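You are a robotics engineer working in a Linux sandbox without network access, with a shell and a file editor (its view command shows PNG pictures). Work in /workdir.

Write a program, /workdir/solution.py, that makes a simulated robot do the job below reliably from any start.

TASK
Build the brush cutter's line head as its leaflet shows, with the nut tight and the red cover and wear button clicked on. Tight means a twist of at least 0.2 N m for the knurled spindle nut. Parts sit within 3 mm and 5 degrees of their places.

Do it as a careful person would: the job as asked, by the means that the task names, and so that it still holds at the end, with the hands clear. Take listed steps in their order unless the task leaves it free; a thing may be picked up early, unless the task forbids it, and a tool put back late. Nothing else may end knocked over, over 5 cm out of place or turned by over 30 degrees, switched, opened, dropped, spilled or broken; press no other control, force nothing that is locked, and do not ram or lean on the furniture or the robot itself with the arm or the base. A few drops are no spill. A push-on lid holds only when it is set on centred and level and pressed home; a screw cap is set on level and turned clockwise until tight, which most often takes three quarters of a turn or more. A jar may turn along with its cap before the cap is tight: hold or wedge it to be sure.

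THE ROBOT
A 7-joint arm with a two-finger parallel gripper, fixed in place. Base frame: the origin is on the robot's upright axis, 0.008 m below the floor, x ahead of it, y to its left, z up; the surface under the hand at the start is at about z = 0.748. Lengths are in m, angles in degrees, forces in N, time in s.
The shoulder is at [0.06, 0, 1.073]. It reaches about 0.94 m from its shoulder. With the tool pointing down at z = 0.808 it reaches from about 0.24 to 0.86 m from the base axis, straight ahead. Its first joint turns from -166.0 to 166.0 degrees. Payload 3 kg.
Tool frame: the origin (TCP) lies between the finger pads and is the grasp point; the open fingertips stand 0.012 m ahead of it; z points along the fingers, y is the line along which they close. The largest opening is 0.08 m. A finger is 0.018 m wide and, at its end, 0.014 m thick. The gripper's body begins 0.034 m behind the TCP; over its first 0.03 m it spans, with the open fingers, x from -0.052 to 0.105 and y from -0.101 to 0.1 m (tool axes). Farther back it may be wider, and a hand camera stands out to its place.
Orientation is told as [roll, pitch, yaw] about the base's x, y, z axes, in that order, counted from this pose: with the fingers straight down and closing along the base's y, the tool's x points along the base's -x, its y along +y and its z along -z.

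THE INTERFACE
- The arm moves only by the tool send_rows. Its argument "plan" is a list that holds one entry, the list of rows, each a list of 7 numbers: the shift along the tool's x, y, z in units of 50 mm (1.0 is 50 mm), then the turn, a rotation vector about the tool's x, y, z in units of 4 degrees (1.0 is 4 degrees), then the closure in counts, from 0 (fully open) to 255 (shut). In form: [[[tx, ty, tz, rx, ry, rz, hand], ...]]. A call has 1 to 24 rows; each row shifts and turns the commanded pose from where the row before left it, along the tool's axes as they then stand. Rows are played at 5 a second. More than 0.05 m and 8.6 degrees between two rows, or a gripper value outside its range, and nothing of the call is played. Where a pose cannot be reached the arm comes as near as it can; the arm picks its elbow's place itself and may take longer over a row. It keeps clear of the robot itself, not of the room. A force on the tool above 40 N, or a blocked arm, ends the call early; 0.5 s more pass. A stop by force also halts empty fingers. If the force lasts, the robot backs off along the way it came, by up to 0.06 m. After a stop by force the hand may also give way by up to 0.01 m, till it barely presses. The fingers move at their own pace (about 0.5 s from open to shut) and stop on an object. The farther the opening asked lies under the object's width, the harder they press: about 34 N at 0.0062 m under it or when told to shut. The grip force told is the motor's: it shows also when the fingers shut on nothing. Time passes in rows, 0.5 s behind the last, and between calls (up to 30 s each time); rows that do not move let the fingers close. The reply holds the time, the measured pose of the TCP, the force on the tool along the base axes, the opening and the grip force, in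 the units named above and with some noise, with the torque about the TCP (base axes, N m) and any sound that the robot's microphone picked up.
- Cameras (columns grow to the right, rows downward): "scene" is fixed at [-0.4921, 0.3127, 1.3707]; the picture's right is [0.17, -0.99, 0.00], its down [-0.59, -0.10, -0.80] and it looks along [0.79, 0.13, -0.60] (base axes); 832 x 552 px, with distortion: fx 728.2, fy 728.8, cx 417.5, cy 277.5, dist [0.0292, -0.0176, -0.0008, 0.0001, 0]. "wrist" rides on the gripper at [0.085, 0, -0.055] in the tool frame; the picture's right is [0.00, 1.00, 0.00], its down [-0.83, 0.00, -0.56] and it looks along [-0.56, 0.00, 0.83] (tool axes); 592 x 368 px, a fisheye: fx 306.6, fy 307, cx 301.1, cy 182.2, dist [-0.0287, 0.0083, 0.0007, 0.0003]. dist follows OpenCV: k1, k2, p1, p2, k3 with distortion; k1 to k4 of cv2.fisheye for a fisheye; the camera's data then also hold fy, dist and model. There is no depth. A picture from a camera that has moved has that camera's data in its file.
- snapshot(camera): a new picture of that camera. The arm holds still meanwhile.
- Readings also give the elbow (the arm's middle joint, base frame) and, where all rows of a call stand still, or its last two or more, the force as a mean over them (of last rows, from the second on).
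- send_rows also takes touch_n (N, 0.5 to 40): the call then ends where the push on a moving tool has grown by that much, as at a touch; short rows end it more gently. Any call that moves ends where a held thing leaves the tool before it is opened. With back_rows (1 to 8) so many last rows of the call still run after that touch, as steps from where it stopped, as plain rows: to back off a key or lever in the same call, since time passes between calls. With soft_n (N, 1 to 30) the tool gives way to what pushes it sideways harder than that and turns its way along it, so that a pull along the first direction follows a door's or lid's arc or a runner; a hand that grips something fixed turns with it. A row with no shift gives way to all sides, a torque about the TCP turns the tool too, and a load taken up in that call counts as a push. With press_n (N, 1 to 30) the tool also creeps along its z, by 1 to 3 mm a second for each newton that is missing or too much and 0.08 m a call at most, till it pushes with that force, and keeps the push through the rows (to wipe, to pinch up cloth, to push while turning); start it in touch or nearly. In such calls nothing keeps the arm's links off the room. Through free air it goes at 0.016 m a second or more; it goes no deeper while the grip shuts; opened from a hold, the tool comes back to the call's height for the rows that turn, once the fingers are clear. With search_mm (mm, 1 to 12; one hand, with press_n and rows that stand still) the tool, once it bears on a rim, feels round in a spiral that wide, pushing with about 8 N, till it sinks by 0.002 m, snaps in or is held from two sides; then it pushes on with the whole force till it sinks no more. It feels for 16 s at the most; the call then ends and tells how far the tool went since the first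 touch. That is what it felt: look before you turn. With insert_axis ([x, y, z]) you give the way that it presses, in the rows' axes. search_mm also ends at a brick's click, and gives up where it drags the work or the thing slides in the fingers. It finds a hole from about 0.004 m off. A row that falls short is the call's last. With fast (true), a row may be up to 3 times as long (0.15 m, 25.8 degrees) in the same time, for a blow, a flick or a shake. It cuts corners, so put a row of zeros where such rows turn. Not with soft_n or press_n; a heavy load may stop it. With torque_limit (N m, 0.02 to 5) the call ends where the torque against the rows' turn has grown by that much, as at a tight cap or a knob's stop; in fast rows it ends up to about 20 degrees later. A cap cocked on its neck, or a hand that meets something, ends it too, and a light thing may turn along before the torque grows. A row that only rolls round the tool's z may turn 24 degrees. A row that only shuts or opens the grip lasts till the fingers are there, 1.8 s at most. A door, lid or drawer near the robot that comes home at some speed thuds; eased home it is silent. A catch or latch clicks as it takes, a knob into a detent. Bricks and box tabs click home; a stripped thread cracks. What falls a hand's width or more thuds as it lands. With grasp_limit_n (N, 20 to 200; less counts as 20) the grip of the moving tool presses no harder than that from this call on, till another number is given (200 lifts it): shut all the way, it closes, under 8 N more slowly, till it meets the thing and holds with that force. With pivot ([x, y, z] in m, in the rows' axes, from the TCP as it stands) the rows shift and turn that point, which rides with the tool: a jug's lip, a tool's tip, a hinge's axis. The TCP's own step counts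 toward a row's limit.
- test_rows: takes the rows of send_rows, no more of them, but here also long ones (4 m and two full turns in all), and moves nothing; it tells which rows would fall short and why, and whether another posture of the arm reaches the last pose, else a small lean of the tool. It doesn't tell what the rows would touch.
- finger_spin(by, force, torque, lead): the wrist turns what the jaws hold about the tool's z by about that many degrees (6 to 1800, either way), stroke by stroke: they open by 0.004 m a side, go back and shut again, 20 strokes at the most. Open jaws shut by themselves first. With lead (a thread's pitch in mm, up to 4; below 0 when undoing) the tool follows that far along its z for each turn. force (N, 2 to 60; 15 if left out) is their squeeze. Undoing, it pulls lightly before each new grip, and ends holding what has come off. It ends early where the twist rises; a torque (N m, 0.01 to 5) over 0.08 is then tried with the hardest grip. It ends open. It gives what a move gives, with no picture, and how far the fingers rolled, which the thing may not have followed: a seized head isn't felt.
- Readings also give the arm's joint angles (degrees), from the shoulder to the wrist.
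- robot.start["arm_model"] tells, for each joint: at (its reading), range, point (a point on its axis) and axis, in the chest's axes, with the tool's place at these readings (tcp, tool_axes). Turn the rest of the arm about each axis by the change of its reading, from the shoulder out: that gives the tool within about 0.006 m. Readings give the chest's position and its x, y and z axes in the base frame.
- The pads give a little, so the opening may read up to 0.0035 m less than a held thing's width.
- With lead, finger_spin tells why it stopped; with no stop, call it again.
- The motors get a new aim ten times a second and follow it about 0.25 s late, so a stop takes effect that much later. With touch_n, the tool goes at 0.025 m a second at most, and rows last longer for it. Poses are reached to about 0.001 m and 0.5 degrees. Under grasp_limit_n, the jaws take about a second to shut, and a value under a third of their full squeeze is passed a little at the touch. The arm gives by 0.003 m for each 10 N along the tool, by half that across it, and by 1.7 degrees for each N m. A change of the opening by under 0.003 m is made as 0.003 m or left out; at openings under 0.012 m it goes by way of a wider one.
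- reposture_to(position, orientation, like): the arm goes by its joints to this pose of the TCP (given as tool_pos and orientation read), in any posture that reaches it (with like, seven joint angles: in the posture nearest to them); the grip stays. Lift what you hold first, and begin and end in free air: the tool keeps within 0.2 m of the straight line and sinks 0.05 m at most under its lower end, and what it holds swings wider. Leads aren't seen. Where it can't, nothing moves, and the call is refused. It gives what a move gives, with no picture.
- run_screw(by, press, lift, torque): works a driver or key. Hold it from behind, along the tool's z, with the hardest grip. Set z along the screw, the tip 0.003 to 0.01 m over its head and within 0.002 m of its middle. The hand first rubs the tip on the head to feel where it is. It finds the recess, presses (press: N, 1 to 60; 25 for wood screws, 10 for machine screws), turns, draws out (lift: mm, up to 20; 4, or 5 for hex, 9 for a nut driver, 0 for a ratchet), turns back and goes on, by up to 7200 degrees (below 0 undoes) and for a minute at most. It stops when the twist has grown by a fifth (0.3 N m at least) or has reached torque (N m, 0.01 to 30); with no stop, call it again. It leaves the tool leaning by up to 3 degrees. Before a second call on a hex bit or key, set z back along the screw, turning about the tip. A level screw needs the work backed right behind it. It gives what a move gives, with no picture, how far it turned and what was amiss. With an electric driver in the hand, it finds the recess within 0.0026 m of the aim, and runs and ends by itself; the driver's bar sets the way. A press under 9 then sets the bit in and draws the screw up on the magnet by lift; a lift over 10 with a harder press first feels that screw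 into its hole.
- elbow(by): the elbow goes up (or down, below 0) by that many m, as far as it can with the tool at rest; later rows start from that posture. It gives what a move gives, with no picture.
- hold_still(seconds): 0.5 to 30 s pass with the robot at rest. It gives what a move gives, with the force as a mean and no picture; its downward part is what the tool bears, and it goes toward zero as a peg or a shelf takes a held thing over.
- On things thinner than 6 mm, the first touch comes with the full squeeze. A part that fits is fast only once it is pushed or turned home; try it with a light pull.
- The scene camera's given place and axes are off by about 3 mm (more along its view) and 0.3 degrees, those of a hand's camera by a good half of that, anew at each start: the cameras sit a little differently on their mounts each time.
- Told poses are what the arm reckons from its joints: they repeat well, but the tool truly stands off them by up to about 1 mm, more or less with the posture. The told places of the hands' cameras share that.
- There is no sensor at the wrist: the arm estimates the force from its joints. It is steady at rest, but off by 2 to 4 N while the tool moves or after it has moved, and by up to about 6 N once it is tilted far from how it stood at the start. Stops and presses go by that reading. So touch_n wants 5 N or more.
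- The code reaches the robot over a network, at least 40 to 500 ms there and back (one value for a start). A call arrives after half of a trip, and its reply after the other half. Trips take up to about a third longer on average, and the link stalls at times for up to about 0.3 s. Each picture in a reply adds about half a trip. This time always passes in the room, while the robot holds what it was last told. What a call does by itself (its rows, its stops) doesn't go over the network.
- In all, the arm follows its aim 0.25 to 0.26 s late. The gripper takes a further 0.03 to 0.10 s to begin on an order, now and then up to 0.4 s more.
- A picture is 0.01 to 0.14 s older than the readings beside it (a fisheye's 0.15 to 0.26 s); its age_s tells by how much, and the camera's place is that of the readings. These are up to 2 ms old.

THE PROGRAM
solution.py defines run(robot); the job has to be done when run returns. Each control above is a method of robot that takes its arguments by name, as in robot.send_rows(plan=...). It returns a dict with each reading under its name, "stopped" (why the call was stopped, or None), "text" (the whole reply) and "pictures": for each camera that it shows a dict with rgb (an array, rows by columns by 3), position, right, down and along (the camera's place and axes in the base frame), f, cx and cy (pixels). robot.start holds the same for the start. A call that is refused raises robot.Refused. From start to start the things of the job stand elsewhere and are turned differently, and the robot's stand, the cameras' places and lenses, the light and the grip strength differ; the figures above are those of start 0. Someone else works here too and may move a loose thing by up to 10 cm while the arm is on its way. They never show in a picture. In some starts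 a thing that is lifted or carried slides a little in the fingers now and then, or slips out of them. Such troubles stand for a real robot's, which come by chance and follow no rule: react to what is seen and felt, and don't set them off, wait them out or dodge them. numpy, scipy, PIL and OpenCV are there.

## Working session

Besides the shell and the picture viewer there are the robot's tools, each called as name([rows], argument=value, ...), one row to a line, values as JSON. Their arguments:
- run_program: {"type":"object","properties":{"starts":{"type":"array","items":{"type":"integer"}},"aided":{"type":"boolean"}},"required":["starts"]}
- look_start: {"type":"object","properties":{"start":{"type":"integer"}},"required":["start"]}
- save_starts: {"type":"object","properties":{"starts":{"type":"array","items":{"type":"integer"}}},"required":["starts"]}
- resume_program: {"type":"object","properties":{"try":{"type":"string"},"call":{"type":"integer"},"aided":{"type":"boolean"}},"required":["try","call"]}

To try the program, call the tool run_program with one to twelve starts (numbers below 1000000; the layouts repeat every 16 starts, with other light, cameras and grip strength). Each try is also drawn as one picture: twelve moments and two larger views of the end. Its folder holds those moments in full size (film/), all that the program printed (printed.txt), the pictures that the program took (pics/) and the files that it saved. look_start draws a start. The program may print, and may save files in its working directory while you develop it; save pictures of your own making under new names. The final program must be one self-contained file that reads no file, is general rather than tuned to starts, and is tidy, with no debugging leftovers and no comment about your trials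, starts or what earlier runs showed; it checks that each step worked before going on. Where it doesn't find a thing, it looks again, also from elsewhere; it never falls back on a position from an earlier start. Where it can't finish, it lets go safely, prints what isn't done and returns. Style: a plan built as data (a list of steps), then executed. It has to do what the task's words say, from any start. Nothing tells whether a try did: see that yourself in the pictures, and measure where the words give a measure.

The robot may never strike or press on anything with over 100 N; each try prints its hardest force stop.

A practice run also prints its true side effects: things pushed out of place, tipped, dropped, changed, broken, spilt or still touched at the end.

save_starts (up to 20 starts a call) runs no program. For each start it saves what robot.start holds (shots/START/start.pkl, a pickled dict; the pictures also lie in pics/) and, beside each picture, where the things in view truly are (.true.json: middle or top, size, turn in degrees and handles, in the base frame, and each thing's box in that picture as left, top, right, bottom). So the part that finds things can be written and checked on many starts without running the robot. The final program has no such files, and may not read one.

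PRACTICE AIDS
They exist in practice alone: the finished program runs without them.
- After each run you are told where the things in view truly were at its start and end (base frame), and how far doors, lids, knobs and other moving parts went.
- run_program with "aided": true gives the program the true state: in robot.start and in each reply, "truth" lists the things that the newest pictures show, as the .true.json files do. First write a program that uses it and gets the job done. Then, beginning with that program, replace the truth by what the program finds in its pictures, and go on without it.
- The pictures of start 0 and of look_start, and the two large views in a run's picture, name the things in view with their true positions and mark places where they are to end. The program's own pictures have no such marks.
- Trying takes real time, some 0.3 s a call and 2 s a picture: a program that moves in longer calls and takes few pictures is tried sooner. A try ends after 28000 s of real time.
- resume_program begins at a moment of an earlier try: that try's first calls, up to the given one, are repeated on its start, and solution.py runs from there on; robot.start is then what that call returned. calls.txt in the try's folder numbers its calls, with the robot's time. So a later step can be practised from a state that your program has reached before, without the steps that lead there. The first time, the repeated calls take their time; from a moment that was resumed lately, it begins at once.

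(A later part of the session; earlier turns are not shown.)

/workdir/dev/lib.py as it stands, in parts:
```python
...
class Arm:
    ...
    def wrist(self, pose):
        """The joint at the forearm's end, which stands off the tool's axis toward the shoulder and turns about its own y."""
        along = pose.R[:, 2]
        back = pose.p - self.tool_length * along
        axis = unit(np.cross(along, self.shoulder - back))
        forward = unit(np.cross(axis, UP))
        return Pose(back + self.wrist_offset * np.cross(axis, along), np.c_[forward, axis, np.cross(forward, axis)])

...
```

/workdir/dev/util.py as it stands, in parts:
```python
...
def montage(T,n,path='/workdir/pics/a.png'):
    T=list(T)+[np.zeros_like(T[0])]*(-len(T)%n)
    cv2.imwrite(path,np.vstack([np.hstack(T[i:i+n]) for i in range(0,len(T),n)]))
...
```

run_program(starts=[1000,1001,1002,1003,1004,1005,1006,1007,1008,1009,1010,1011])

```text
start 1000: the program ran to its end; ended at 652 s after 385 calls; force stops 0; side effects: none; picture: runs/041_start1000/film.png
truly, at the start (base frame, m): grass cup middle [0.096, 0.552, 0.747], turned -94.0 degrees; drive plate middle [0.007, 0.37, 0.747], turned 83.0 degrees; spool housing middle [0.12, 0.428, 0.759], turned -5.0 degrees; line eyelet middle [0.344, 0.658, 0.75], turned 19.0 degrees; line eyelet middle [0.016, 0.629, 0.75], turned 66.0 degrees; bump spring middle [0.412, 0.6, 0.751], turned 53.0 degrees; wound line spool middle [0.513, 0.353, 0.76], turned -54.0 degrees; bump knob middle [0.202, 0.58, 0.755], turned 86.0 degrees; knurled spindle nut middle [0.478, 0.569, 0.752], turned -117.0 degrees; spool cover middle [0.353, 0.386, 0.751], turned -170.0 degrees; wear button middle [0.472, 0.452, 0.748], turned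 95.0 degrees
truly, at the end (base frame, m): spool housing middle [0.305, 0.52, 0.824], turned -6.0 degrees; line eyelet middle [0.26, 0.525, 0.831], turned -6.0 degrees; line eyelet middle [0.349, 0.515, 0.831], turned -6.0 degrees; bump knob middle [0.305, 0.52, 0.851], turned 142.0 degrees; spool cover middle [0.305, 0.52, 0.846], turned -166.0 degrees; wear button middle [0.305, 0.52, 0.867], turned 110.0 degrees; line head leaflet middle [0.357, 0.797, 0.873], turned -10.0 degrees
The line head is built.

start 1001: the program ran to its end; ended at 759 s after 442 calls; force stops 0; side effects: none; picture: runs/041_start1001/film.png
truly, at the start (base frame, m): grass cup middle [0.393, 0.398, 0.756], turned -129.0 degrees; drive plate middle [0.092, 0.62, 0.756], turned -52.0 degrees; spool housing middle [0.091, 0.477, 0.768], turned -35.0 degrees; line eyelet middle [-0.008, 0.409, 0.759], turned -35.0 degrees; line eyelet middle [0.115, 0.765, 0.759], turned 153.0 degrees; bump spring middle [0.202, 0.464, 0.76], turned -48.0 degrees; wound line spool middle [0.431, 0.525, 0.769], turned 154.0 degrees; bump knob middle [0.267, 0.466, 0.764], turned -81.0 degrees; knurled spindle nut middle [0.192, 0.533, 0.761], turned 87.0 degrees; spool cover middle [0.57, 0.571, 0.76], turned 168.0 degrees; wear button middle [0.492, 0.415, 0.757], turned 62.0 degrees; base gasket middle [0.697, 0.433, 0.766], turned -3.0 degrees
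truly, at the end (base frame, m): spool housing middle [0.295, 0.578, 0.833], turned -4.0 degrees; line eyelet middle [0.25, 0.581, 0.84], turned -4.0 degrees; bump knob middle [0.295, 0.579, 0.861], turned -85.0 degrees; spool cover middle [0.295, 0.578, 0.855], turned -176.0 degrees; wear button middle [0.295, 0.579, 0.876], turned 89.0 degrees; line head leaflet middle [0.389, 0.817, 0.882], turned -6.0 degrees
Trying to fit the spool housing: it does not sit right.
Trying to fit the spool housing: it does not sit right.
The line head is built.

start 1002: the program ran to its end; ended at 639 s after 388 calls; force stops 0; side effects: none; picture: runs/041_start1002/film.png
truly, at the start (base frame, m): grass cup middle [0.259, -0.438, 0.74], turned 7.0 degrees; drive plate middle [0.269, -0.328, 0.739], turned 40.0 degrees; spool housing middle [0.427, -0.414, 0.751], turned -168.0 degrees; line eyelet middle [0.466, -0.317, 0.743], turned 35.0 degrees; line eyelet middle [0.282, -0.205, 0.743], turned 98.0 degrees; bump spring middle [0.356, -0.548, 0.744], turned -25.0 degrees; wound line spool middle [0.074, -0.5, 0.753], turned 52.0 degrees; bump knob middle [0.07, -0.645, 0.747], turned -139.0 degrees; knurled spindle nut middle [0.212, -0.365, 0.745], turned 102.0 degrees; spool cover middle [0.03, -0.778, 0.744], turned 60.0 degrees; wear button middle [0.157, -0.619, 0.741], turned 124.0 degrees; base gasket middle [-0.149, -0.731, 0.749], turned -135.0 degrees
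truly, at the end (base frame, m): spool housing middle [0.226, -0.525, 0.817], turned -135.0 degrees; line eyelet middle [0.257, -0.494, 0.824], turned 45.0 degrees; bump knob middle [0.225, -0.526, 0.844], turned -124.0 degrees; spool cover middle [0.226, -0.525, 0.839], turned 76.0 degrees; wear button middle [0.225, -0.526, 0.86], turned 29.0 degrees; line head leaflet middle [0.38, -0.757, 0.866], turned -129.0 degrees
The line head is built.

start 1003: the program ran to its end; ended at 634 s after 389 calls; force stops 0; side effects: none; picture: runs/041_start1003/film.png
truly, at the start (base frame, m): grass cup middle [0.126, 0.637, 0.75], turned -66.0 degrees; drive plate middle [-0.015, 0.721, 0.75], turned -175.0 degrees; spool housing middle [0.093, 0.477, 0.762], turned -26.0 degrees; line eyelet middle [0.239, 0.461, 0.753], turned -93.0 degrees; line eyelet middle [0.044, 0.771, 0.753], turned 128.0 degrees; bump spring middle [0.37, 0.498, 0.754], turned -51.0 degrees; wound line spool middle [0.452, 0.627, 0.763], turned 119.0 degrees; bump knob middle [0.405, 0.39, 0.758], turned -128.0 degrees; knurled spindle nut middle [0.083, 0.38, 0.755], turned 27.0 degrees; spool cover middle [0.525, 0.5, 0.754], turned -173.0 degrees; wear button middle [0.324, 0.41, 0.751], turned 124.0 degrees; line head leaflet middle [0.295, 0.808, 0.877], turned -2.0 degrees
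truly, at the end (base frame, m): spool housing middle [0.257, 0.529, 0.827], turned 1.0 degrees; line eyelet middle [0.213, 0.528, 0.835], turned -179.0 degrees; line eyelet middle [0.301, 0.53, 0.835], turned -179.0 degrees; bump knob middle [0.258, 0.53, 0.855], turned -108.0 degrees; spool cover middle [0.257, 0.529, 0.849], turned -153.0 degrees; wear button middle [0.258, 0.53, 0.87], turned 124.0 degrees; line head leaflet middle [0.295, 0.808, 0.877], turned -2.0 degrees
The line head is built.

start 1004: the program ran to its end; ended at 735 s after 386 calls; force stops 0; side effects: none; picture: runs/041_start1004/film.png
truly, at the start (base frame, m): grass cup middle [0.642, 0.193, 0.751], turned -175.0 degrees; drive plate middle [0.622, 0.463, 0.751], turned 57.0 degrees; spool housing middle [0.43, 0.491, 0.763], turned -36.0 degrees; line eyelet middle [0.401, 0.356, 0.754], turned 152.0 degrees; line eyelet middle [0.292, 0.382, 0.754], turned -53.0 degrees; bump spring middle [0.559, 0.085, 0.755], turned -128.0 degrees; wound line spool middle [0.49, 0.36, 0.764], turned -67.0 degrees; bump knob middle [0.469, 0.226, 0.759], turned 125.0 degrees; knurled spindle nut middle [0.591, 0.603, 0.756], turned 23.0 degrees; spool cover middle [0.762, 0.112, 0.755], turned 112.0 degrees; wear button middle [0.685, -0.015, 0.752], turned 122.0 degrees
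truly, at the end (base frame, m): spool housing middle [0.613, 0.313, 0.828], turned -48.0 degrees; line eyelet middle [0.643, 0.28, 0.836], turned 132.0 degrees; line eyelet middle [0.583, 0.345, 0.836], turned -48.0 degrees; bump knob middle [0.614, 0.314, 0.856], turned 128.0 degrees; spool cover middle [0.613, 0.313, 0.85], turned 134.0 degrees; wear button middle [0.614, 0.314, 0.871], turned 125.0 degrees; line head leaflet middle [0.85, 0.47, 0.878], turned -46.0 degrees
truly, parts that move: door lever turns from 0 (shut) to 40 (open) degrees: -0 at the start, -0 to -0 on the way, -0 at the end
The line head is built.

start 1005: the program ran to its end; ended at 822 s after 385 calls; force stops 0; side effects: none; picture: runs/041_start1005/film.png
truly, at the start (base frame, m): grass cup middle [0.073, 0.468, 0.738], turned -60.0 degrees; drive plate middle [-0.047, 0.426, 0.738], turned -156.0 degrees; spool housing middle [0.258, 0.442, 0.75], turned 175.0 degrees; line eyelet middle [-0.071, 0.658, 0.741], turned -172.0 degrees; line eyelet middle [-0.005, 0.507, 0.741], turned 16.0 degrees; bump spring middle [0.529, 0.543, 0.742], turned -18.0 degrees; wound line spool middle [0.476, 0.445, 0.751], turned -87.0 degrees; bump knob middle [0.071, 0.633, 0.746], turned 139.0 degrees; knurled spindle nut middle [0.367, 0.505, 0.743], turned 157.0 degrees; spool cover middle [0.395, 0.655, 0.742], turned 70.0 degrees; wear button middle [0.114, 0.544, 0.739], turned -10.0 degrees
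truly, at the end (base frame, m): spool housing middle [0.227, 0.585, 0.815], turned -180.0 degrees; line eyelet middle [0.183, 0.585, 0.822], turned 180.0 degrees; line eyelet middle [0.271, 0.585, 0.822], turned 0.0 degrees; bump knob middle [0.226, 0.586, 0.843], turned 108.0 degrees; spool cover middle [0.227, 0.585, 0.837], turned 80.0 degrees; wear button middle [0.226, 0.586, 0.858], turned -1.0 degrees; line head leaflet middle [0.173, 0.839, 0.864], turned 1.0 degrees
Trying to fit the grass cup: it slipped out of the fingers.
The line head is built.

start 1006: the program ran to its end; ended at 852 s after 404 calls; force stops 0; side effects: none; picture: runs/041_start1006/film.png
truly, at the start (base frame, m): grass cup middle [0.654, 0.211, 0.737], turned 31.0 degrees; drive plate middle [0.599, 0.504, 0.737], turned 60.0 degrees; spool housing middle [0.492, 0.406, 0.749], turned 140.0 degrees; line eyelet middle [0.418, 0.356, 0.741], turned -99.0 degrees; line eyelet middle [0.797, 0.225, 0.741], turned -95.0 degrees; bump spring middle [0.509, 0.249, 0.742], turned 53.0 degrees; wound line spool middle [0.747, 0.167, 0.75], turned -122.0 degrees; bump knob middle [0.64, 0.076, 0.745], turned -21.0 degrees; knurled spindle nut middle [0.634, 0.421, 0.742], turned 69.0 degrees; spool cover middle [0.87, 0.075, 0.741], turned -5.0 degrees; wear button middle [0.866, 0.323, 0.739], turned 139.0 degrees
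truly, at the end (base frame, m): spool housing middle [0.688, 0.315, 0.814], turned 142.0 degrees; line eyelet middle [0.654, 0.343, 0.822], turned -38.0 degrees; line eyelet middle [0.723, 0.288, 0.822], turned -39.0 degrees; bump knob middle [0.688, 0.315, 0.842], turned -3.0 degrees; spool cover middle [0.688, 0.315, 0.836], turned 24.0 degrees; wear button middle [0.688, 0.315, 0.857], turned 147.0 degrees; line head leaflet middle [0.911, 0.481, 0.864], turned -39.0 degrees
The line head is built.

start 1007: the program ran to its end; ended at 655 s after 383 calls; force stops 0; side effects: none; picture: runs/041_start1007/film.png
truly, at the start (base frame, m): grass cup middle [0.563, 0.302, 0.741], turned -138.0 degrees; drive plate middle [0.487, 0.279, 0.741], turned 126.0 degrees; spool housing middle [0.514, 0.468, 0.753], turned -20.0 degrees; line eyelet middle [0.615, 0.169, 0.745], turned 53.0 degrees; line eyelet middle [0.563, 0.605, 0.745], turned -68.0 degrees; bump spring middle [0.799, 0.152, 0.746], turned -29.0 degrees; wound line spool middle [0.764, 0.253, 0.754], turned 44.0 degrees; bump knob middle [0.462, 0.356, 0.749], turned -122.0 degrees; knurled spindle nut middle [0.329, 0.428, 0.746], turned -21.0 degrees; spool cover middle [0.738, 0.057, 0.745], turned 60.0 degrees; wear button middle [0.593, 0.395, 0.743], turned -72.0 degrees
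truly, at the end (base frame, m): spool housing middle [0.654, 0.341, 0.818], turned -46.0 degrees; line eyelet middle [0.624, 0.373, 0.826], turned 134.0 degrees; line eyelet middle [0.684, 0.309, 0.826], turned -46.0 degrees; bump knob middle [0.654, 0.34, 0.846], turned -129.0 degrees; spool cover middle [0.654, 0.341, 0.84], turned 93.0 degrees; wear button middle [0.654, 0.34, 0.862], turned 12.0 degrees; line head leaflet middle [0.827, 0.496, 0.868], turned -39.0 degrees
The line head is built.

start 1008: the program ran to its end; ended at 722 s after 441 calls; force stops 0; side effects: none; picture: runs/041_start1008/film.png
truly, at the start (base frame, m): grass cup middle [0.237, 0.379, 0.739], turned 17.0 degrees; drive plate middle [-0.03, 0.656, 0.739], turned 68.0 degrees; spool housing middle [0.019, 0.451, 0.751], turned 132.0 degrees; line eyelet middle [0.388, 0.59, 0.743], turned 94.0 degrees; line eyelet middle [0.095, 0.751, 0.743], turned -101.0 degrees; bump spring middle [0.432, 0.426, 0.744], turned -51.0 degrees; wound line spool middle [0.354, 0.468, 0.752], turned -177.0 degrees; bump knob middle [0.53, 0.341, 0.747], turned 105.0 degrees; knurled spindle nut middle [0.146, 0.406, 0.744], turned -153.0 degrees; spool cover middle [0.499, 0.516, 0.743], turned -31.0 degrees; wear button middle [0.098, 0.597, 0.741], turned -59.0 degrees
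truly, at the end (base frame, m): spool housing middle [0.24, 0.51, 0.816], turned 172.0 degrees; line eyelet middle [0.197, 0.517, 0.824], turned 172.0 degrees; line eyelet middle [0.284, 0.504, 0.824], turned 172.0 degrees; bump knob middle [0.241, 0.511, 0.844], turned 139.0 degrees; spool cover middle [0.24, 0.51, 0.838], turned -7.0 degrees; wear button middle [0.241, 0.511, 0.86], turned -76.0 degrees; line head leaflet middle [0.344, 0.768, 0.866], turned -5.0 degrees
The line head is built.

start 1009: the program ran to its end; ended at 687 s after 407 calls; force stops 0; side effects: none; picture: runs/041_start1009/film.png
truly, at the start (base frame, m): grass cup middle [0.359, 0.21, 0.747], turned 140.0 degrees; drive plate middle [0.312, 0.525, 0.747], turned 10.0 degrees; spool housing middle [0.448, 0.438, 0.759], turned -27.0 degrees; line eyelet middle [0.38, 0.509, 0.751], turned -26.0 degrees; line eyelet middle [0.474, 0.187, 0.751], turned -139.0 degrees; bump spring middle [0.548, 0.022, 0.752], turned 152.0 degrees; wound line spool middle [0.599, 0.132, 0.76], turned -33.0 degrees; bump knob middle [0.688, 0.032, 0.755], turned 11.0 degrees; knurled spindle nut middle [0.254, 0.298, 0.752], turned 54.0 degrees; spool cover middle [0.775, 0.141, 0.751], turned -144.0 degrees; wear button middle [0.553, 0.407, 0.749], turned -36.0 degrees
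truly, at the end (base frame, m): spool housing middle [0.497, 0.279, 0.824], turned -42.0 degrees; line eyelet middle [0.53, 0.249, 0.832], turned -42.0 degrees; line eyelet middle [0.465, 0.308, 0.832], turned -42.0 degrees; bump knob middle [0.498, 0.279, 0.852], turned 39.0 degrees; spool cover middle [0.497, 0.279, 0.846], turned -126.0 degrees; wear button middle [0.498, 0.279, 0.868], turned -38.0 degrees; line head leaflet middle [0.682, 0.485, 0.874], turned -40.0 degrees
The line head is built.

start 1010: the program ran to its end; ended at 747 s after 428 calls; force stops 0; side effects: none; picture: runs/041_start1010/film.png
truly, at the start (base frame, m): grass cup middle [0.35, 0.378, 0.742], turned 124.0 degrees; drive plate middle [0.121, 0.699, 0.742], turned 139.0 degrees; spool housing middle [0.049, 0.5, 0.754], turned -21.0 degrees; line eyelet middle [0.167, 0.621, 0.745], turned 43.0 degrees; line eyelet middle [0.158, 0.491, 0.745], turned 3.0 degrees; bump spring middle [0.465, 0.534, 0.746], turned -39.0 degrees; wound line spool middle [0.355, 0.491, 0.755], turned -135.0 degrees; bump knob middle [0.232, 0.489, 0.75], turned 21.0 degrees; knurled spindle nut middle [0.263, 0.415, 0.747], turned -14.0 degrees; spool cover middle [0.62, 0.583, 0.746], turned 160.0 degrees; wear button middle [0.509, 0.467, 0.743], turned 28.0 degrees
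truly, at the end (base frame, m): spool housing middle [0.326, 0.578, 0.819], turned 0.0 degrees; line eyelet middle [0.282, 0.578, 0.826], turned 0.0 degrees; line eyelet middle [0.37, 0.579, 0.826], turned 0.0 degrees; bump knob middle [0.326, 0.579, 0.847], turned 20.0 degrees; spool cover middle [0.326, 0.578, 0.841], turned 179.0 degrees; wear button middle [0.326, 0.579, 0.862], turned 47.0 degrees; line head leaflet middle [0.408, 0.812, 0.868], turned -8.0 degrees
Trying to fit the spindle nut: it slipped out of the fingers.
The line head is built.

start 1011: the program ran to its end; ended at 781 s after 446 calls; force stops 0; side effects: none; picture: runs/041_start1011/film.png
truly, at the start (base frame, m): grass cup middle [0.448, 0.401, 0.738], turned 44.0 degrees; drive plate middle [0.387, 0.232, 0.738], turned 156.0 degrees; spool housing middle [0.278, 0.398, 0.75], turned -118.0 degrees; line eyelet middle [0.639, 0.415, 0.742], turned -159.0 degrees; line eyelet middle [0.482, 0.707, 0.742], turned 128.0 degrees; bump spring middle [0.645, 0.325, 0.743], turned -160.0 degrees; wound line spool middle [0.485, 0.261, 0.751], turned -108.0 degrees; bump knob middle [0.571, 0.105, 0.746], turned -52.0 degrees; knurled spindle nut middle [0.409, 0.577, 0.743], turned -12.0 degrees; spool cover middle [0.77, 0.16, 0.742], turned -34.0 degrees; wear button middle [0.658, 0.255, 0.74], turned 159.0 degrees
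truly, at the end (base frame, m): spool housing middle [0.515, 0.344, 0.815], turned 141.0 degrees; line eyelet middle [0.481, 0.373, 0.823], turned -39.0 degrees; line eyelet middle [0.549, 0.316, 0.823], turned 141.0 degrees; bump knob middle [0.515, 0.345, 0.843], turned -24.0 degrees; spool cover middle [0.515, 0.344, 0.838], turned 5.0 degrees; wear button middle [0.515, 0.345, 0.859], turned 179.0 degrees; line head leaflet middle [0.743, 0.503, 0.865], turned -44.0 degrees
truly, parts that move: door lever turns from 0 (shut) to 40 (open) degrees: -0 at the start, -0 to -0 on the way, -0 at the end
Trying to fit the line spool: it slipped out of the fingers.
The line head is built.
```

```bash
cd /workdir; ls runs/041_start1001 runs/041_start1001/film; ls runs/041_start1001/pics | tail -4; for f in runs/03[0568]*/log.txt; do s=${f#*start}; s=${s%/log.txt}; echo $((s%16)) $s $(grep -m1 ^head $f | sed 's/\] \(-*[0-9.]*\) .*/] \1/'); done | sort -n | awk '{printf "%s; ", $0; if(NR%3==0) print ""}'; cd dev; cat > t33.py <<'E'
import sys
from util import *
T=[]
for r in sorted(glob.glob('/workdir/runs/%s_*'%sys.argv[1])):
    P=sorted(glob.glob(r+'/pics/*wrist.png')) or sorted(glob.glob(r+'/pics/*wrist.jpg'))
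    for k in (-17,-1):
        im=cv2.imread(P[k])[34:334,150:450][::-1,::-1]; im=cv2.resize((255*(im/255)**.7).astype('uint8'),(250,250)); cv2.putText(im,r.split('start')[1],(3,14),0,.5,(0,0,255),1,cv2.LINE_AA); T.append(im)
montage(T,6)
E
python3 t33.py 041
```

```text
runs/041_start1001:
calls.txt
film
film.png
pics
printed.txt
solution.py

runs/041_start1001/film:
00_0s.png
01_23s.png
02_48s.png
03_106s.png
04_140s.png
05_181s.png
06_240s.png
07_301s.png
08_374s.png
09_516s.png
10_642s.png
11_759s.png
484_wrist.json
484_wrist.png
487_wrist.json
487_wrist.png
0 112 head [241.56 510.77 732.6 ] -7.1; 1 113 head [496.75 278.68 741.3 ] -41.7; 2 114 head [326.85 577.37 739.3 ] -0.6; 
3 115 head [515.58 344.89 735.7 ] -40.9; 4 100 head [564.18 314.13 731.9 ] -40.2; 4 116 head [565.04 314.13 748.2 ] -40.1; 
5 101 head [560.4 252.52 738. ] -46.3; 5 101 head [560.43 252.42 737.9 ] -46.3; 5 117 head [560.53 251.9 730. ] -46.3; 
6 102 head [602.24 265.32 732.3 ] -50.1; 6 118 head [601.64 265.25 731.3 ] -49.8; 7 103 head [553.46 388.43 731.6 ] -39.5; 
7 119 head [553.6 387.74 743.5 ] -39.7; 8 104 head [304.82 519.49 736.5 ] -4.8; 8 104 head [304.88 519.44 736.6 ] -4.8; 
8 120 head [304.87 518.88 738.2 ] -5.0; 9 105 head [294.84 578.15 745.5 ] -3.4; 9 121 head [295.1 577.96 749.3 ] -3.6; 
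10 106 head [525.98 225.6 741.6 ] -44.7; 10 122 head [525.69 225.66 743.5 ] -45.0; 11 107 head [257.64 529.31 730.7 ] -0.0; 
11 123 head [257.87 529.47 735. ] 0.1; 12 108 head [613.21 312.55 739.4 ] -47.4; 13 109 head [226.76 584.86 747.9 ] -0.6; 
14 110 head [264.61 709.6 750.2 ] 4.5; 14 110 head [264.67 709.56 750. ] 4.4; 14 126 head [264.21 709.91 746.1 ] 4.4; 
14 126 head [264.26 709.72 746.1 ] 4.4; 14 158 head [263.73 709.69 747.3 ] 4.6; 14 158 head [263.77 709.73 747.3 ] 4.5; 
15 111 head [654.48 340.93 745.3 ] -47.1; 15 111 head [654.49 340.91 745.3 ] -47.1; 
```

View /workdir/pics/a.png

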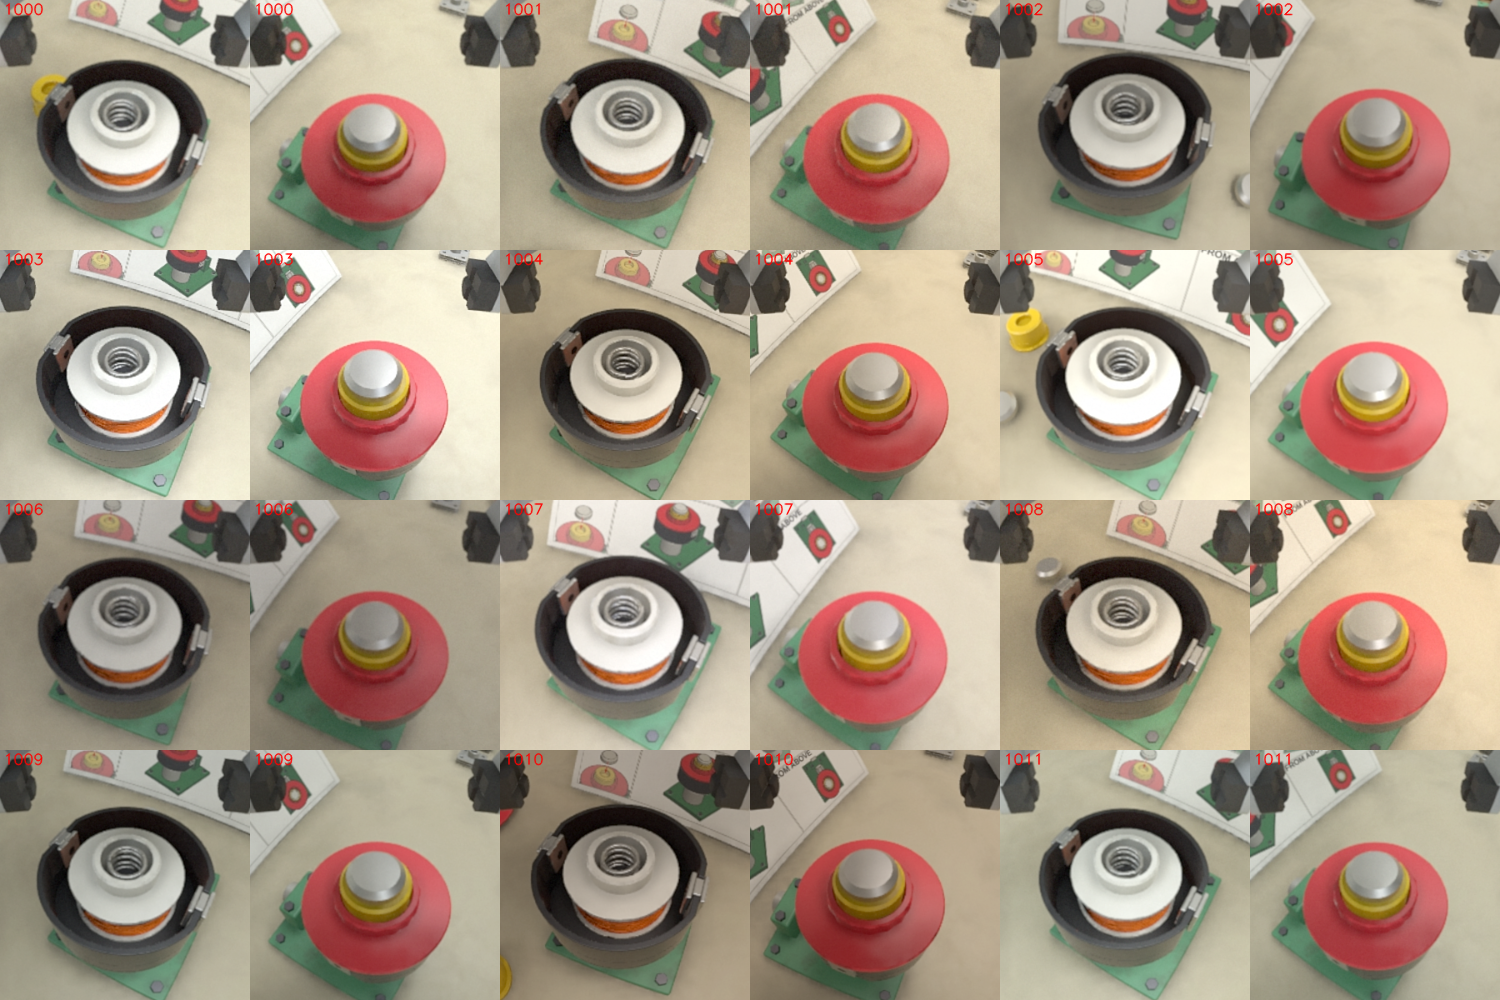

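```bash
cd /workdir/dev; cat > t34.py <<'E'
from util import *
P=sorted(glob.glob('/workdir/runs/041_start1001/pics/*wrist.png')); T=[]
for p in P[30:54]:
    im=cv2.imread(p)[4:364,120:480][::-1,::-1]; im=cv2.resize((255*(im/255)**.7).astype('uint8'),(230,230)); cv2.putText(im,p[-13:-10],(3,14),0,.5,(0,0,255),1,cv2.LINE_AA); T.append(im)
montage(T,6)
E
python3 t34.py
```

```text
(no output)
```

View /workdir/pics/a.png

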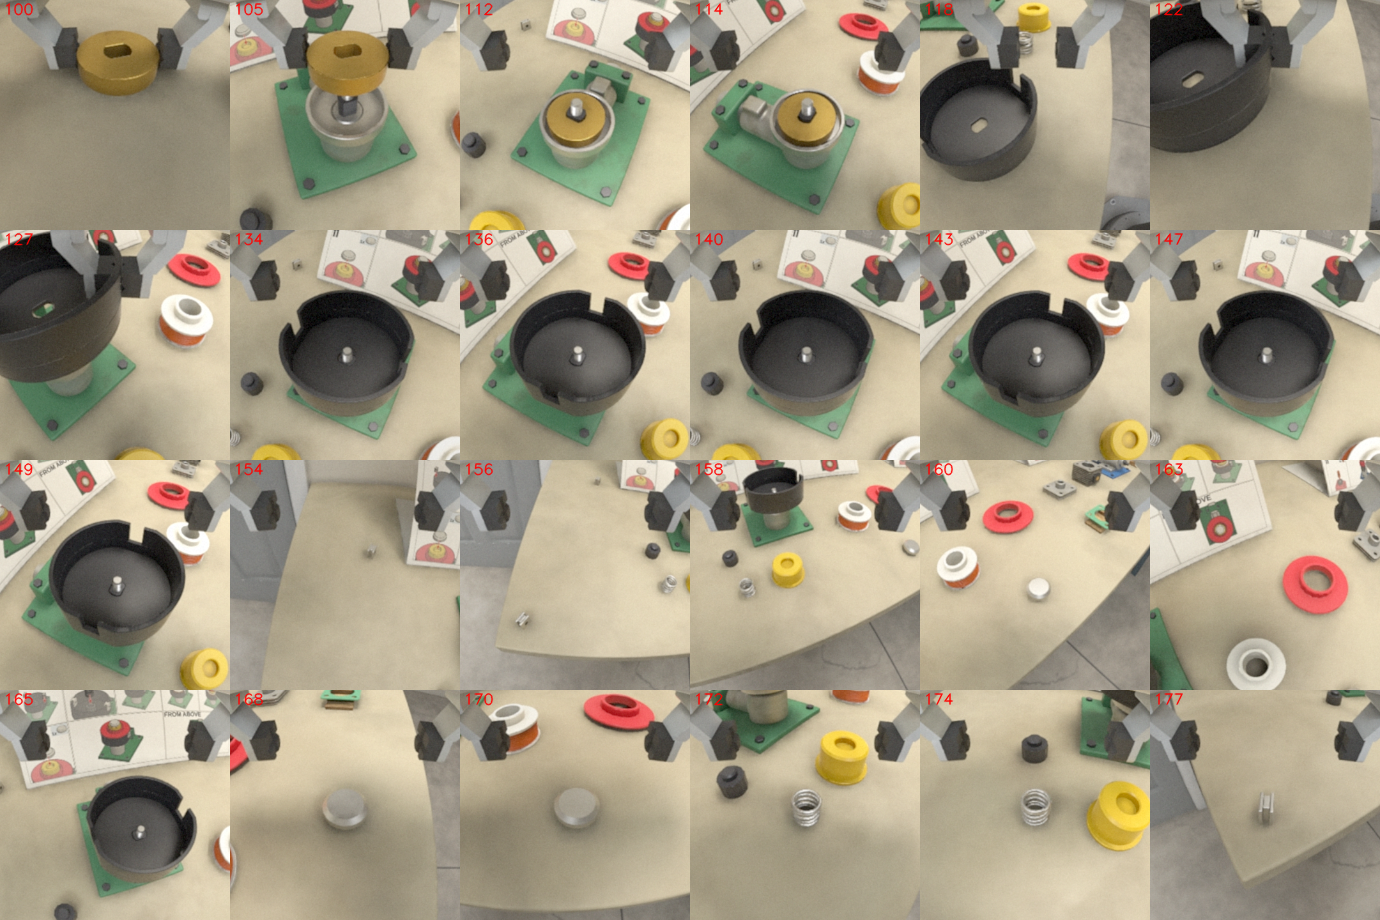

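run_program(starts=[20004,31013,47014,58023,163214,274412,385609,496815,507021,618210,729408,830619])

```text
start 20004: the program ran to its end; ended at 842 s after 810 calls; force stops 0; side effects: none; picture: runs/042_start20004/film.png
truly, at the start (base frame, m): grass cup middle [0.487, 0.174, 0.748], turned -179.0 degrees; drive plate middle [0.279, 0.356, 0.748], turned -85.0 degrees; spool housing middle [0.412, 0.446, 0.76], turned -104.0 degrees; line eyelet middle [0.527, 0.474, 0.752], turned -59.0 degrees; line eyelet middle [0.471, 0.551, 0.752], turned 159.0 degrees; bump spring middle [0.426, 0.293, 0.753], turned 97.0 degrees; wound line spool middle [0.613, 0.164, 0.761], turned 66.0 degrees; bump knob middle [0.737, 0.279, 0.756], turned -157.0 degrees; knurled spindle nut middle [0.437, 0.602, 0.753], turned 138.0 degrees; spool cover middle [0.83, 0.17, 0.752], turned -158.0 degrees; wear button middle [0.505, 0.273, 0.75], turned 122.0 degrees
truly, at the end (base frame, m): spool housing middle [0.564, 0.315, 0.825], turned 140.0 degrees; line eyelet middle [0.527, 0.474, 0.752], turned -59.0 degrees; line eyelet middle [0.471, 0.551, 0.752], turned 159.0 degrees; bump spring middle [0.426, 0.293, 0.753], turned 97.0 degrees; wound line spool middle [0.613, 0.164, 0.761], turned 66.0 degrees; bump knob middle [0.737, 0.279, 0.756], turned -157.0 degrees; knurled spindle nut middle [0.437, 0.602, 0.753], turned 138.0 degrees; spool cover middle [0.83, 0.17, 0.752], turned -158.0 degrees; wear button middle [0.507, 0.154, 0.75], turned 103.0 degrees; line head leaflet middle [0.784, 0.479, 0.875], turned -42.0 degrees
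Trying to fit the spindle nut: the fingers cannot get at it.
Trying to fit the spindle nut: the fingers cannot get at it.
Trying to fit the spindle nut: the fingers cannot get at it.
Trying to fit the spindle nut: the fingers cannot get at it.
Trying to fit the spindle nut: the fingers cannot get at it.
Trying to fit the spindle nut: the fingers cannot get at it.
Trying to fit the spindle nut: the fingers cannot get at it.
Not done: fit the spindle nut, check the housing under the tight nut, fit the first eyelet, fit the second eyelet, fit the bump spring, fit the line spool, fit the bump knob, fit the spool cover, fit the wear button.

start 31013: the program ran to its end; ended at 663 s after 399 calls; force stops 0; side effects: none; picture: runs/042_start31013/film.png
truly, at the start (base frame, m): grass cup middle [0.341, 0.344, 0.749], turned 157.0 degrees; drive plate middle [0.501, 0.57, 0.749], turned 41.0 degrees; spool housing middle [0.432, 0.403, 0.761], turned -137.0 degrees; line eyelet middle [0.68, 0.121, 0.752], turned 82.0 degrees; line eyelet middle [0.517, 0.195, 0.752], turned 62.0 degrees; bump spring middle [0.633, -0.025, 0.753], turned 108.0 degrees; wound line spool middle [0.596, 0.148, 0.762], turned -146.0 degrees; bump knob middle [0.443, 0.152, 0.757], turned 146.0 degrees; knurled spindle nut middle [0.455, 0.291, 0.754], turned -145.0 degrees; spool cover middle [0.719, 0.021, 0.753], turned -151.0 degrees; wear button middle [0.662, 0.205, 0.75], turned 73.0 degrees
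truly, at the end (base frame, m): spool housing middle [0.561, 0.252, 0.826], turned 134.0 degrees; line eyelet middle [0.591, 0.221, 0.833], turned 134.0 degrees; line eyelet middle [0.53, 0.283, 0.833], turned 134.0 degrees; bump knob middle [0.56, 0.252, 0.854], turned 150.0 degrees; spool cover middle [0.561, 0.252, 0.848], turned -127.0 degrees; wear button middle [0.56, 0.252, 0.869], turned -22.0 degrees; line head leaflet middle [0.751, 0.449, 0.876], turned -52.0 degrees
The line head is built.

start 47014: the program ran to its end; ended at 737 s after 386 calls; force stops 0; side effects: none; picture: runs/042_start47014/film.png
truly, at the start (base frame, m): grass cup middle [0.455, 0.18, 0.745], turned -143.0 degrees; drive plate middle [0.416, 0.334, 0.745], turned -23.0 degrees; spool housing middle [0.481, 0.438, 0.757], turned -162.0 degrees; line eyelet middle [0.752, 0.313, 0.749], turned -114.0 degrees; line eyelet middle [0.312, 0.395, 0.749], turned -73.0 degrees; bump spring middle [0.524, 0.145, 0.75], turned 103.0 degrees; wound line spool middle [0.747, 0.166, 0.758], turned 137.0 degrees; bump knob middle [0.568, 0.094, 0.753], turned -38.0 degrees; knurled spindle nut middle [0.568, 0.376, 0.75], turned -171.0 degrees; spool cover middle [0.78, 0.024, 0.749], turned -149.0 degrees; wear button middle [0.498, 0.261, 0.747], turned -36.0 degrees; base gasket middle [0.775, -0.126, 0.755], turned -50.0 degrees
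truly, at the end (base frame, m): spool housing middle [0.602, 0.265, 0.822], turned 131.0 degrees; line eyelet middle [0.573, 0.299, 0.83], turned -49.0 degrees; bump knob middle [0.602, 0.266, 0.85], turned -19.0 degrees; spool cover middle [0.602, 0.265, 0.844], turned -119.0 degrees; wear button middle [0.602, 0.266, 0.866], turned -46.0 degrees; line head leaflet middle [0.797, 0.476, 0.872], turned -55.0 degrees
The line head is built.

start 58023: the program ran to its end; ended at 736 s after 391 calls; force stops 0; side effects: none; picture: runs/042_start58023/film.png
truly, at the start (base frame, m): grass cup middle [0.236, 0.441, 0.75], turned -87.0 degrees; drive plate middle [0.408, 0.353, 0.75], turned 54.0 degrees; spool housing middle [0.392, 0.535, 0.762], turned -57.0 degrees; line eyelet middle [0.286, 0.49, 0.753], turned 169.0 degrees; line eyelet middle [0.572, 0.274, 0.753], turned -164.0 degrees; bump spring middle [0.445, 0.428, 0.754], turned -139.0 degrees; wound line spool middle [0.686, 0.169, 0.763], turned 161.0 degrees; bump knob middle [0.654, 0.293, 0.758], turned -34.0 degrees; knurled spindle nut middle [0.479, 0.596, 0.755], turned -113.0 degrees; spool cover middle [0.792, 0.235, 0.754], turned -30.0 degrees; wear button middle [0.703, 0.374, 0.751], turned 103.0 degrees
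truly, at the end (base frame, m): spool housing middle [0.553, 0.388, 0.827], turned -42.0 degrees; line eyelet middle [0.586, 0.358, 0.834], turned 137.0 degrees; line eyelet middle [0.521, 0.418, 0.834], turned 137.0 degrees; bump knob middle [0.554, 0.388, 0.854], turned -4.0 degrees; spool cover middle [0.553, 0.388, 0.849], turned -10.0 degrees; wear button middle [0.554, 0.388, 0.87], turned -47.0 degrees; line head leaflet middle [0.726, 0.58, 0.876], turned -39.0 degrees
The line head is built.

start 163214: the program ran to its end; ended at 678 s after 414 calls; force stops 0; side effects: none; picture: runs/042_start163214/film.png
truly, at the start (base frame, m): grass cup middle [0.654, 0.211, 0.738], turned 31.0 degrees; drive plate middle [0.599, 0.504, 0.738], turned 60.0 degrees; spool housing middle [0.492, 0.406, 0.75], turned 140.0 degrees; line eyelet middle [0.418, 0.356, 0.742], turned -98.0 degrees; line eyelet middle [0.797, 0.225, 0.742], turned -95.0 degrees; bump spring middle [0.509, 0.249, 0.743], turned 53.0 degrees; wound line spool middle [0.747, 0.167, 0.751], turned -122.0 degrees; bump knob middle [0.64, 0.076, 0.746], turned -21.0 degrees; knurled spindle nut middle [0.634, 0.421, 0.743], turned 69.0 degrees; spool cover middle [0.87, 0.075, 0.742], turned -5.0 degrees; wear button middle [0.866, 0.323, 0.74], turned 139.0 degrees
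truly, at the end (base frame, m): spool housing middle [0.688, 0.315, 0.815], turned 139.0 degrees; line eyelet middle [0.655, 0.344, 0.823], turned -41.0 degrees; line eyelet middle [0.722, 0.287, 0.823], turned -41.0 degrees; bump knob middle [0.688, 0.316, 0.843], turned -2.0 degrees; spool cover middle [0.688, 0.315, 0.837], turned 24.0 degrees; wear button middle [0.688, 0.316, 0.858], turned 149.0 degrees; line head leaflet middle [0.911, 0.481, 0.865], turned -39.0 degrees
The line head is built.

start 274412: the program ran to its end; ended at 755 s after 429 calls; force stops 0; side effects: none; picture: runs/042_start274412/film.png
truly, at the start (base frame, m): grass cup middle [0.642, 0.193, 0.748], turned -175.0 degrees; drive plate middle [0.622, 0.463, 0.748], turned 57.0 degrees; spool housing middle [0.43, 0.491, 0.76], turned -36.0 degrees; line eyelet middle [0.401, 0.356, 0.751], turned 152.0 degrees; line eyelet middle [0.292, 0.382, 0.751], turned -53.0 degrees; bump spring middle [0.559, 0.085, 0.752], turned -128.0 degrees; wound line spool middle [0.49, 0.36, 0.761], turned -67.0 degrees; bump knob middle [0.469, 0.226, 0.756], turned 125.0 degrees; knurled spindle nut middle [0.591, 0.603, 0.753], turned 23.0 degrees; spool cover middle [0.762, 0.112, 0.752], turned 112.0 degrees; wear button middle [0.685, -0.015, 0.749], turned 122.0 degrees
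truly, at the end (base frame, m): spool housing middle [0.613, 0.312, 0.825], turned -47.0 degrees; line eyelet middle [0.584, 0.345, 0.832], turned -48.0 degrees; bump knob middle [0.614, 0.313, 0.853], turned 130.0 degrees; spool cover middle [0.613, 0.312, 0.847], turned 135.0 degrees; wear button middle [0.614, 0.313, 0.868], turned 125.0 degrees; line head leaflet middle [0.85, 0.47, 0.874], turned -46.0 degrees
Trying to fit the spool housing: it does not sit right.
Trying to fit the spindle nut: it slipped out of the fingers.
The line head is built.

start 385609: the program ran to its end; ended at 1263 s after 647 calls; force stops 0; side effects: none; picture: runs/042_start385609/film.png
truly, at the start (base frame, m): grass cup middle [0.393, 0.398, 0.741], turned -129.0 degrees; drive plate middle [0.092, 0.62, 0.741], turned -52.0 degrees; spool housing middle [0.091, 0.477, 0.753], turned -35.0 degrees; line eyelet middle [-0.008, 0.409, 0.745], turned -35.0 degrees; line eyelet middle [0.115, 0.765, 0.745], turned 153.0 degrees; bump spring middle [0.202, 0.464, 0.746], turned -48.0 degrees; wound line spool middle [0.431, 0.525, 0.754], turned 154.0 degrees; bump knob middle [0.267, 0.466, 0.749], turned -81.0 degrees; knurled spindle nut middle [0.192, 0.533, 0.746], turned 87.0 degrees; spool cover middle [0.57, 0.571, 0.745], turned 168.0 degrees; wear button middle [0.492, 0.415, 0.743], turned 62.0 degrees
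truly, at the end (base frame, m): spool housing middle [0.295, 0.578, 0.818], turned -3.0 degrees; line eyelet middle [0.251, 0.58, 0.826], turned -3.0 degrees; line eyelet middle [0.338, 0.576, 0.826], turned 176.0 degrees; wound line spool middle [0.295, 0.578, 0.823], turned -169.0 degrees; bump knob middle [0.295, 0.579, 0.846], turned -85.0 degrees; spool cover middle [0.372, 0.567, 0.78], turned 169.0 degrees; wear button middle [0.492, 0.415, 0.743], turned 62.0 degrees; base gasket middle [0.697, 0.433, 0.751], turned -3.0 degrees; copper head gasket middle [0.787, 0.428, 0.751], turned -3.0 degrees; cylinder head middle [0.72, 0.562, 0.749], turned -3.0 degrees
Trying to fit the spool cover: it slipped out of the fingers.
Trying to fit the spool cover: it is nowhere to be seen.
Trying to fit the spool cover: it is nowhere to be seen.
Trying to fit the spool cover: it is nowhere to be seen.
Trying to fit the spool cover: it is nowhere to be seen.
Trying to fit the spool cover: it is nowhere to be seen.
Trying to fit the spool cover: it is nowhere to be seen.
Not done: fit the spool cover, fit the wear button.

start 496815: the program ran to its end; ended at 703 s after 397 calls; force stops 0; side effects: none; picture: runs/042_start496815/film.png
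truly, at the start (base frame, m): grass cup middle [0.563, 0.302, 0.743], turned -138.0 degrees; drive plate middle [0.487, 0.279, 0.743], turned 126.0 degrees; spool housing middle [0.514, 0.468, 0.755], turned -20.0 degrees; line eyelet middle [0.615, 0.169, 0.747], turned 53.0 degrees; line eyelet middle [0.563, 0.605, 0.747], turned -68.0 degrees; bump spring middle [0.799, 0.151, 0.748], turned -29.0 degrees; wound line spool middle [0.764, 0.253, 0.756], turned 44.0 degrees; bump knob middle [0.462, 0.356, 0.751], turned -122.0 degrees; knurled spindle nut middle [0.329, 0.428, 0.748], turned -21.0 degrees; spool cover middle [0.738, 0.057, 0.747], turned 60.0 degrees; wear button middle [0.593, 0.395, 0.745], turned -72.0 degrees
truly, at the end (base frame, m): spool housing middle [0.654, 0.341, 0.82], turned -46.0 degrees; line eyelet middle [0.624, 0.373, 0.828], turned 134.0 degrees; line eyelet middle [0.685, 0.309, 0.828], turned -46.0 degrees; bump knob middle [0.654, 0.341, 0.848], turned -129.0 degrees; spool cover middle [0.654, 0.341, 0.842], turned 92.0 degrees; wear button middle [0.654, 0.341, 0.863], turned 12.0 degrees; line head leaflet middle [0.827, 0.496, 0.87], turned -39.0 degrees
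The line head is built.

start 507021: the program ran to its end; ended at 768 s after 418 calls; force stops 0; side effects: none; picture: runs/042_start507021/film.png
truly, at the start (base frame, m): grass cup middle [0.074, 0.468, 0.754], turned -60.0 degrees; drive plate middle [-0.047, 0.427, 0.754], turned -156.0 degrees; spool housing middle [0.259, 0.442, 0.766], turned 175.0 degrees; line eyelet middle [-0.071, 0.658, 0.758], turned -172.0 degrees; line eyelet middle [-0.005, 0.507, 0.758], turned 16.0 degrees; bump spring middle [0.529, 0.543, 0.759], turned -18.0 degrees; wound line spool middle [0.476, 0.445, 0.767], turned -87.0 degrees; bump knob middle [0.071, 0.633, 0.762], turned 139.0 degrees; knurled spindle nut middle [0.367, 0.505, 0.759], turned 157.0 degrees; spool cover middle [0.395, 0.655, 0.758], turned 70.0 degrees; wear button middle [0.114, 0.544, 0.756], turned -10.0 degrees
truly, at the end (base frame, m): spool housing middle [0.227, 0.585, 0.831], turned -180.0 degrees; line eyelet middle [0.183, 0.585, 0.839], turned 0.0 degrees; bump knob middle [0.227, 0.585, 0.859], turned 107.0 degrees; spool cover middle [0.227, 0.585, 0.853], turned 79.0 degrees; wear button middle [0.227, 0.585, 0.874], turned -1.0 degrees; line head leaflet middle [0.173, 0.839, 0.881], turned 1.0 degrees
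The line head is built.

start 618210: the program ran to its end; ended at 796 s after 451 calls; force stops 0; side effects: none; picture: runs/042_start618210/film.png
truly, at the start (base frame, m): grass cup middle [0.35, 0.378, 0.74], turned 124.0 degrees; drive plate middle [0.121, 0.699, 0.739], turned 139.0 degrees; spool housing middle [0.049, 0.5, 0.751], turned -21.0 degrees; line eyelet middle [0.167, 0.621, 0.743], turned 43.0 degrees; line eyelet middle [0.158, 0.491, 0.743], turned 3.0 degrees; bump spring middle [0.465, 0.534, 0.744], turned -39.0 degrees; wound line spool middle [0.355, 0.491, 0.753], turned -135.0 degrees; bump knob middle [0.232, 0.489, 0.747], turned 21.0 degrees; knurled spindle nut middle [0.263, 0.415, 0.745], turned -14.0 degrees; spool cover middle [0.62, 0.584, 0.744], turned 160.0 degrees; wear button middle [0.509, 0.467, 0.741], turned 28.0 degrees
truly, at the end (base frame, m): spool housing middle [0.327, 0.578, 0.817], turned -1.0 degrees; line eyelet middle [0.282, 0.58, 0.824], turned -1.0 degrees; line eyelet middle [0.37, 0.577, 0.824], turned -1.0 degrees; bump knob middle [0.327, 0.579, 0.844], turned 20.0 degrees; spool cover middle [0.327, 0.578, 0.839], turned 179.0 degrees; wear button middle [0.327, 0.579, 0.86], turned 47.0 degrees; line head leaflet middle [0.408, 0.812, 0.866], turned -8.0 degrees
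truly, parts that move: door lever turns from 0 (shut) to 40 (open) degrees: -0 at the start, -0 to -0 on the way, -0 at the end
Trying to fit the drive plate: it slipped out of the fingers.
Trying to fit the first eyelet: it slipped out of the fingers.
Trying to fit the spool cover: it slipped out of the fingers.
The line head is built.

start 729408: the program ran to its end; ended at 722 s after 424 calls; force stops 0; side effects: none; picture: runs/042_start729408/film.png
truly, at the start (base frame, m): grass cup middle [0.237, 0.379, 0.749], turned 17.0 degrees; drive plate middle [-0.03, 0.656, 0.749], turned 68.0 degrees; spool housing middle [0.019, 0.451, 0.761], turned 132.0 degrees; line eyelet middle [0.388, 0.59, 0.752], turned 94.0 degrees; line eyelet middle [0.095, 0.751, 0.752], turned -101.0 degrees; bump spring middle [0.432, 0.426, 0.753], turned -51.0 degrees; wound line spool middle [0.354, 0.468, 0.762], turned -177.0 degrees; bump knob middle [0.53, 0.341, 0.757], turned 105.0 degrees; knurled spindle nut middle [0.146, 0.406, 0.754], turned -153.0 degrees; spool cover middle [0.499, 0.516, 0.753], turned -31.0 degrees; wear button middle [0.098, 0.597, 0.75], turned -59.0 degrees
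truly, at the end (base frame, m): spool housing middle [0.24, 0.51, 0.826], turned 172.0 degrees; line eyelet middle [0.197, 0.517, 0.833], turned -8.0 degrees; line eyelet middle [0.284, 0.504, 0.833], turned -8.0 degrees; bump knob middle [0.241, 0.511, 0.854], turned 139.0 degrees; spool cover middle [0.24, 0.51, 0.848], turned -7.0 degrees; wear button middle [0.241, 0.511, 0.869], turned -76.0 degrees; line head leaflet middle [0.344, 0.768, 0.875], turned -5.0 degrees
Trying to fit the drive plate: the fingers did not get hold of it.
The line head is built.

start 830619: the program ran to its end; ended at 787 s after 503 calls; force stops 0; side effects: none; picture: runs/042_start830619/film.png
truly, at the start (base frame, m): grass cup middle [0.126, 0.637, 0.747], turned -66.0 degrees; drive plate middle [-0.015, 0.721, 0.747], turned -175.0 degrees; spool housing middle [0.093, 0.477, 0.759], turned -26.0 degrees; line eyelet middle [0.239, 0.461, 0.751], turned -93.0 degrees; line eyelet middle [0.044, 0.771, 0.751], turned 128.0 degrees; bump spring middle [0.37, 0.498, 0.752], turned -51.0 degrees; wound line spool middle [0.452, 0.627, 0.76], turned 119.0 degrees; bump knob middle [0.405, 0.39, 0.755], turned -128.0 degrees; knurled spindle nut middle [0.083, 0.38, 0.752], turned 27.0 degrees; spool cover middle [0.525, 0.5, 0.751], turned -173.0 degrees; wear button middle [0.324, 0.41, 0.749], turned 124.0 degrees
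truly, at the end (base frame, m): spool housing middle [0.258, 0.529, 0.824], turned -1.0 degrees; line eyelet middle [0.213, 0.531, 0.832], turned 179.0 degrees; line eyelet middle [0.302, 0.529, 0.832], turned 178.0 degrees; bump knob middle [0.258, 0.53, 0.852], turned -108.0 degrees; spool cover middle [0.258, 0.529, 0.846], turned -153.0 degrees; wear button middle [0.258, 0.53, 0.868], turned 124.0 degrees; line head leaflet middle [0.295, 0.808, 0.874], turned -2.0 degrees
Trying to fit the line spool: it slipped out of the fingers.
The line head is built.
```

```bash
cd /workdir; cat src/*.py | cmp - solution.py && echo same; ls runs | tail -13 | tr '\n' ' '; echo; awk '{print $4}' runs/042_start20004/calls.txt | uniq -c | awk '$1>5{printf "%s x%s; ", $2, $1}'; echo; grep -n test_rows runs/042_start20004/calls.txt | head -12 | tr '\n' ';'
```

```text
same
041_start1011 042_start163214 042_start20004 042_start274412 042_start31013 042_start385609 042_start47014 042_start496815 042_start507021 042_start58023 042_start618210 042_start729408 042_start830619 
send_rows x6; send_rows x7; test_rows x84; test_rows x84; test_rows x84; test_rows x84; test_rows x84; test_rows x84; test_rows x84; 
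50:50 104.6 s test_rows;70:70 136.0 s test_rows;71:71 136.1 s test_rows;90:90 180.3 s test_rows;97:97 188.0 s test_rows;105:105 202.2 s test_rows;106:106 202.3 s test_rows;125:125 235.6 s test_rows;126:126 235.7 s test_rows;127:127 235.7 s test_rows;128:128 235.8 s test_rows;129:129 235.9 s test_rows;
```

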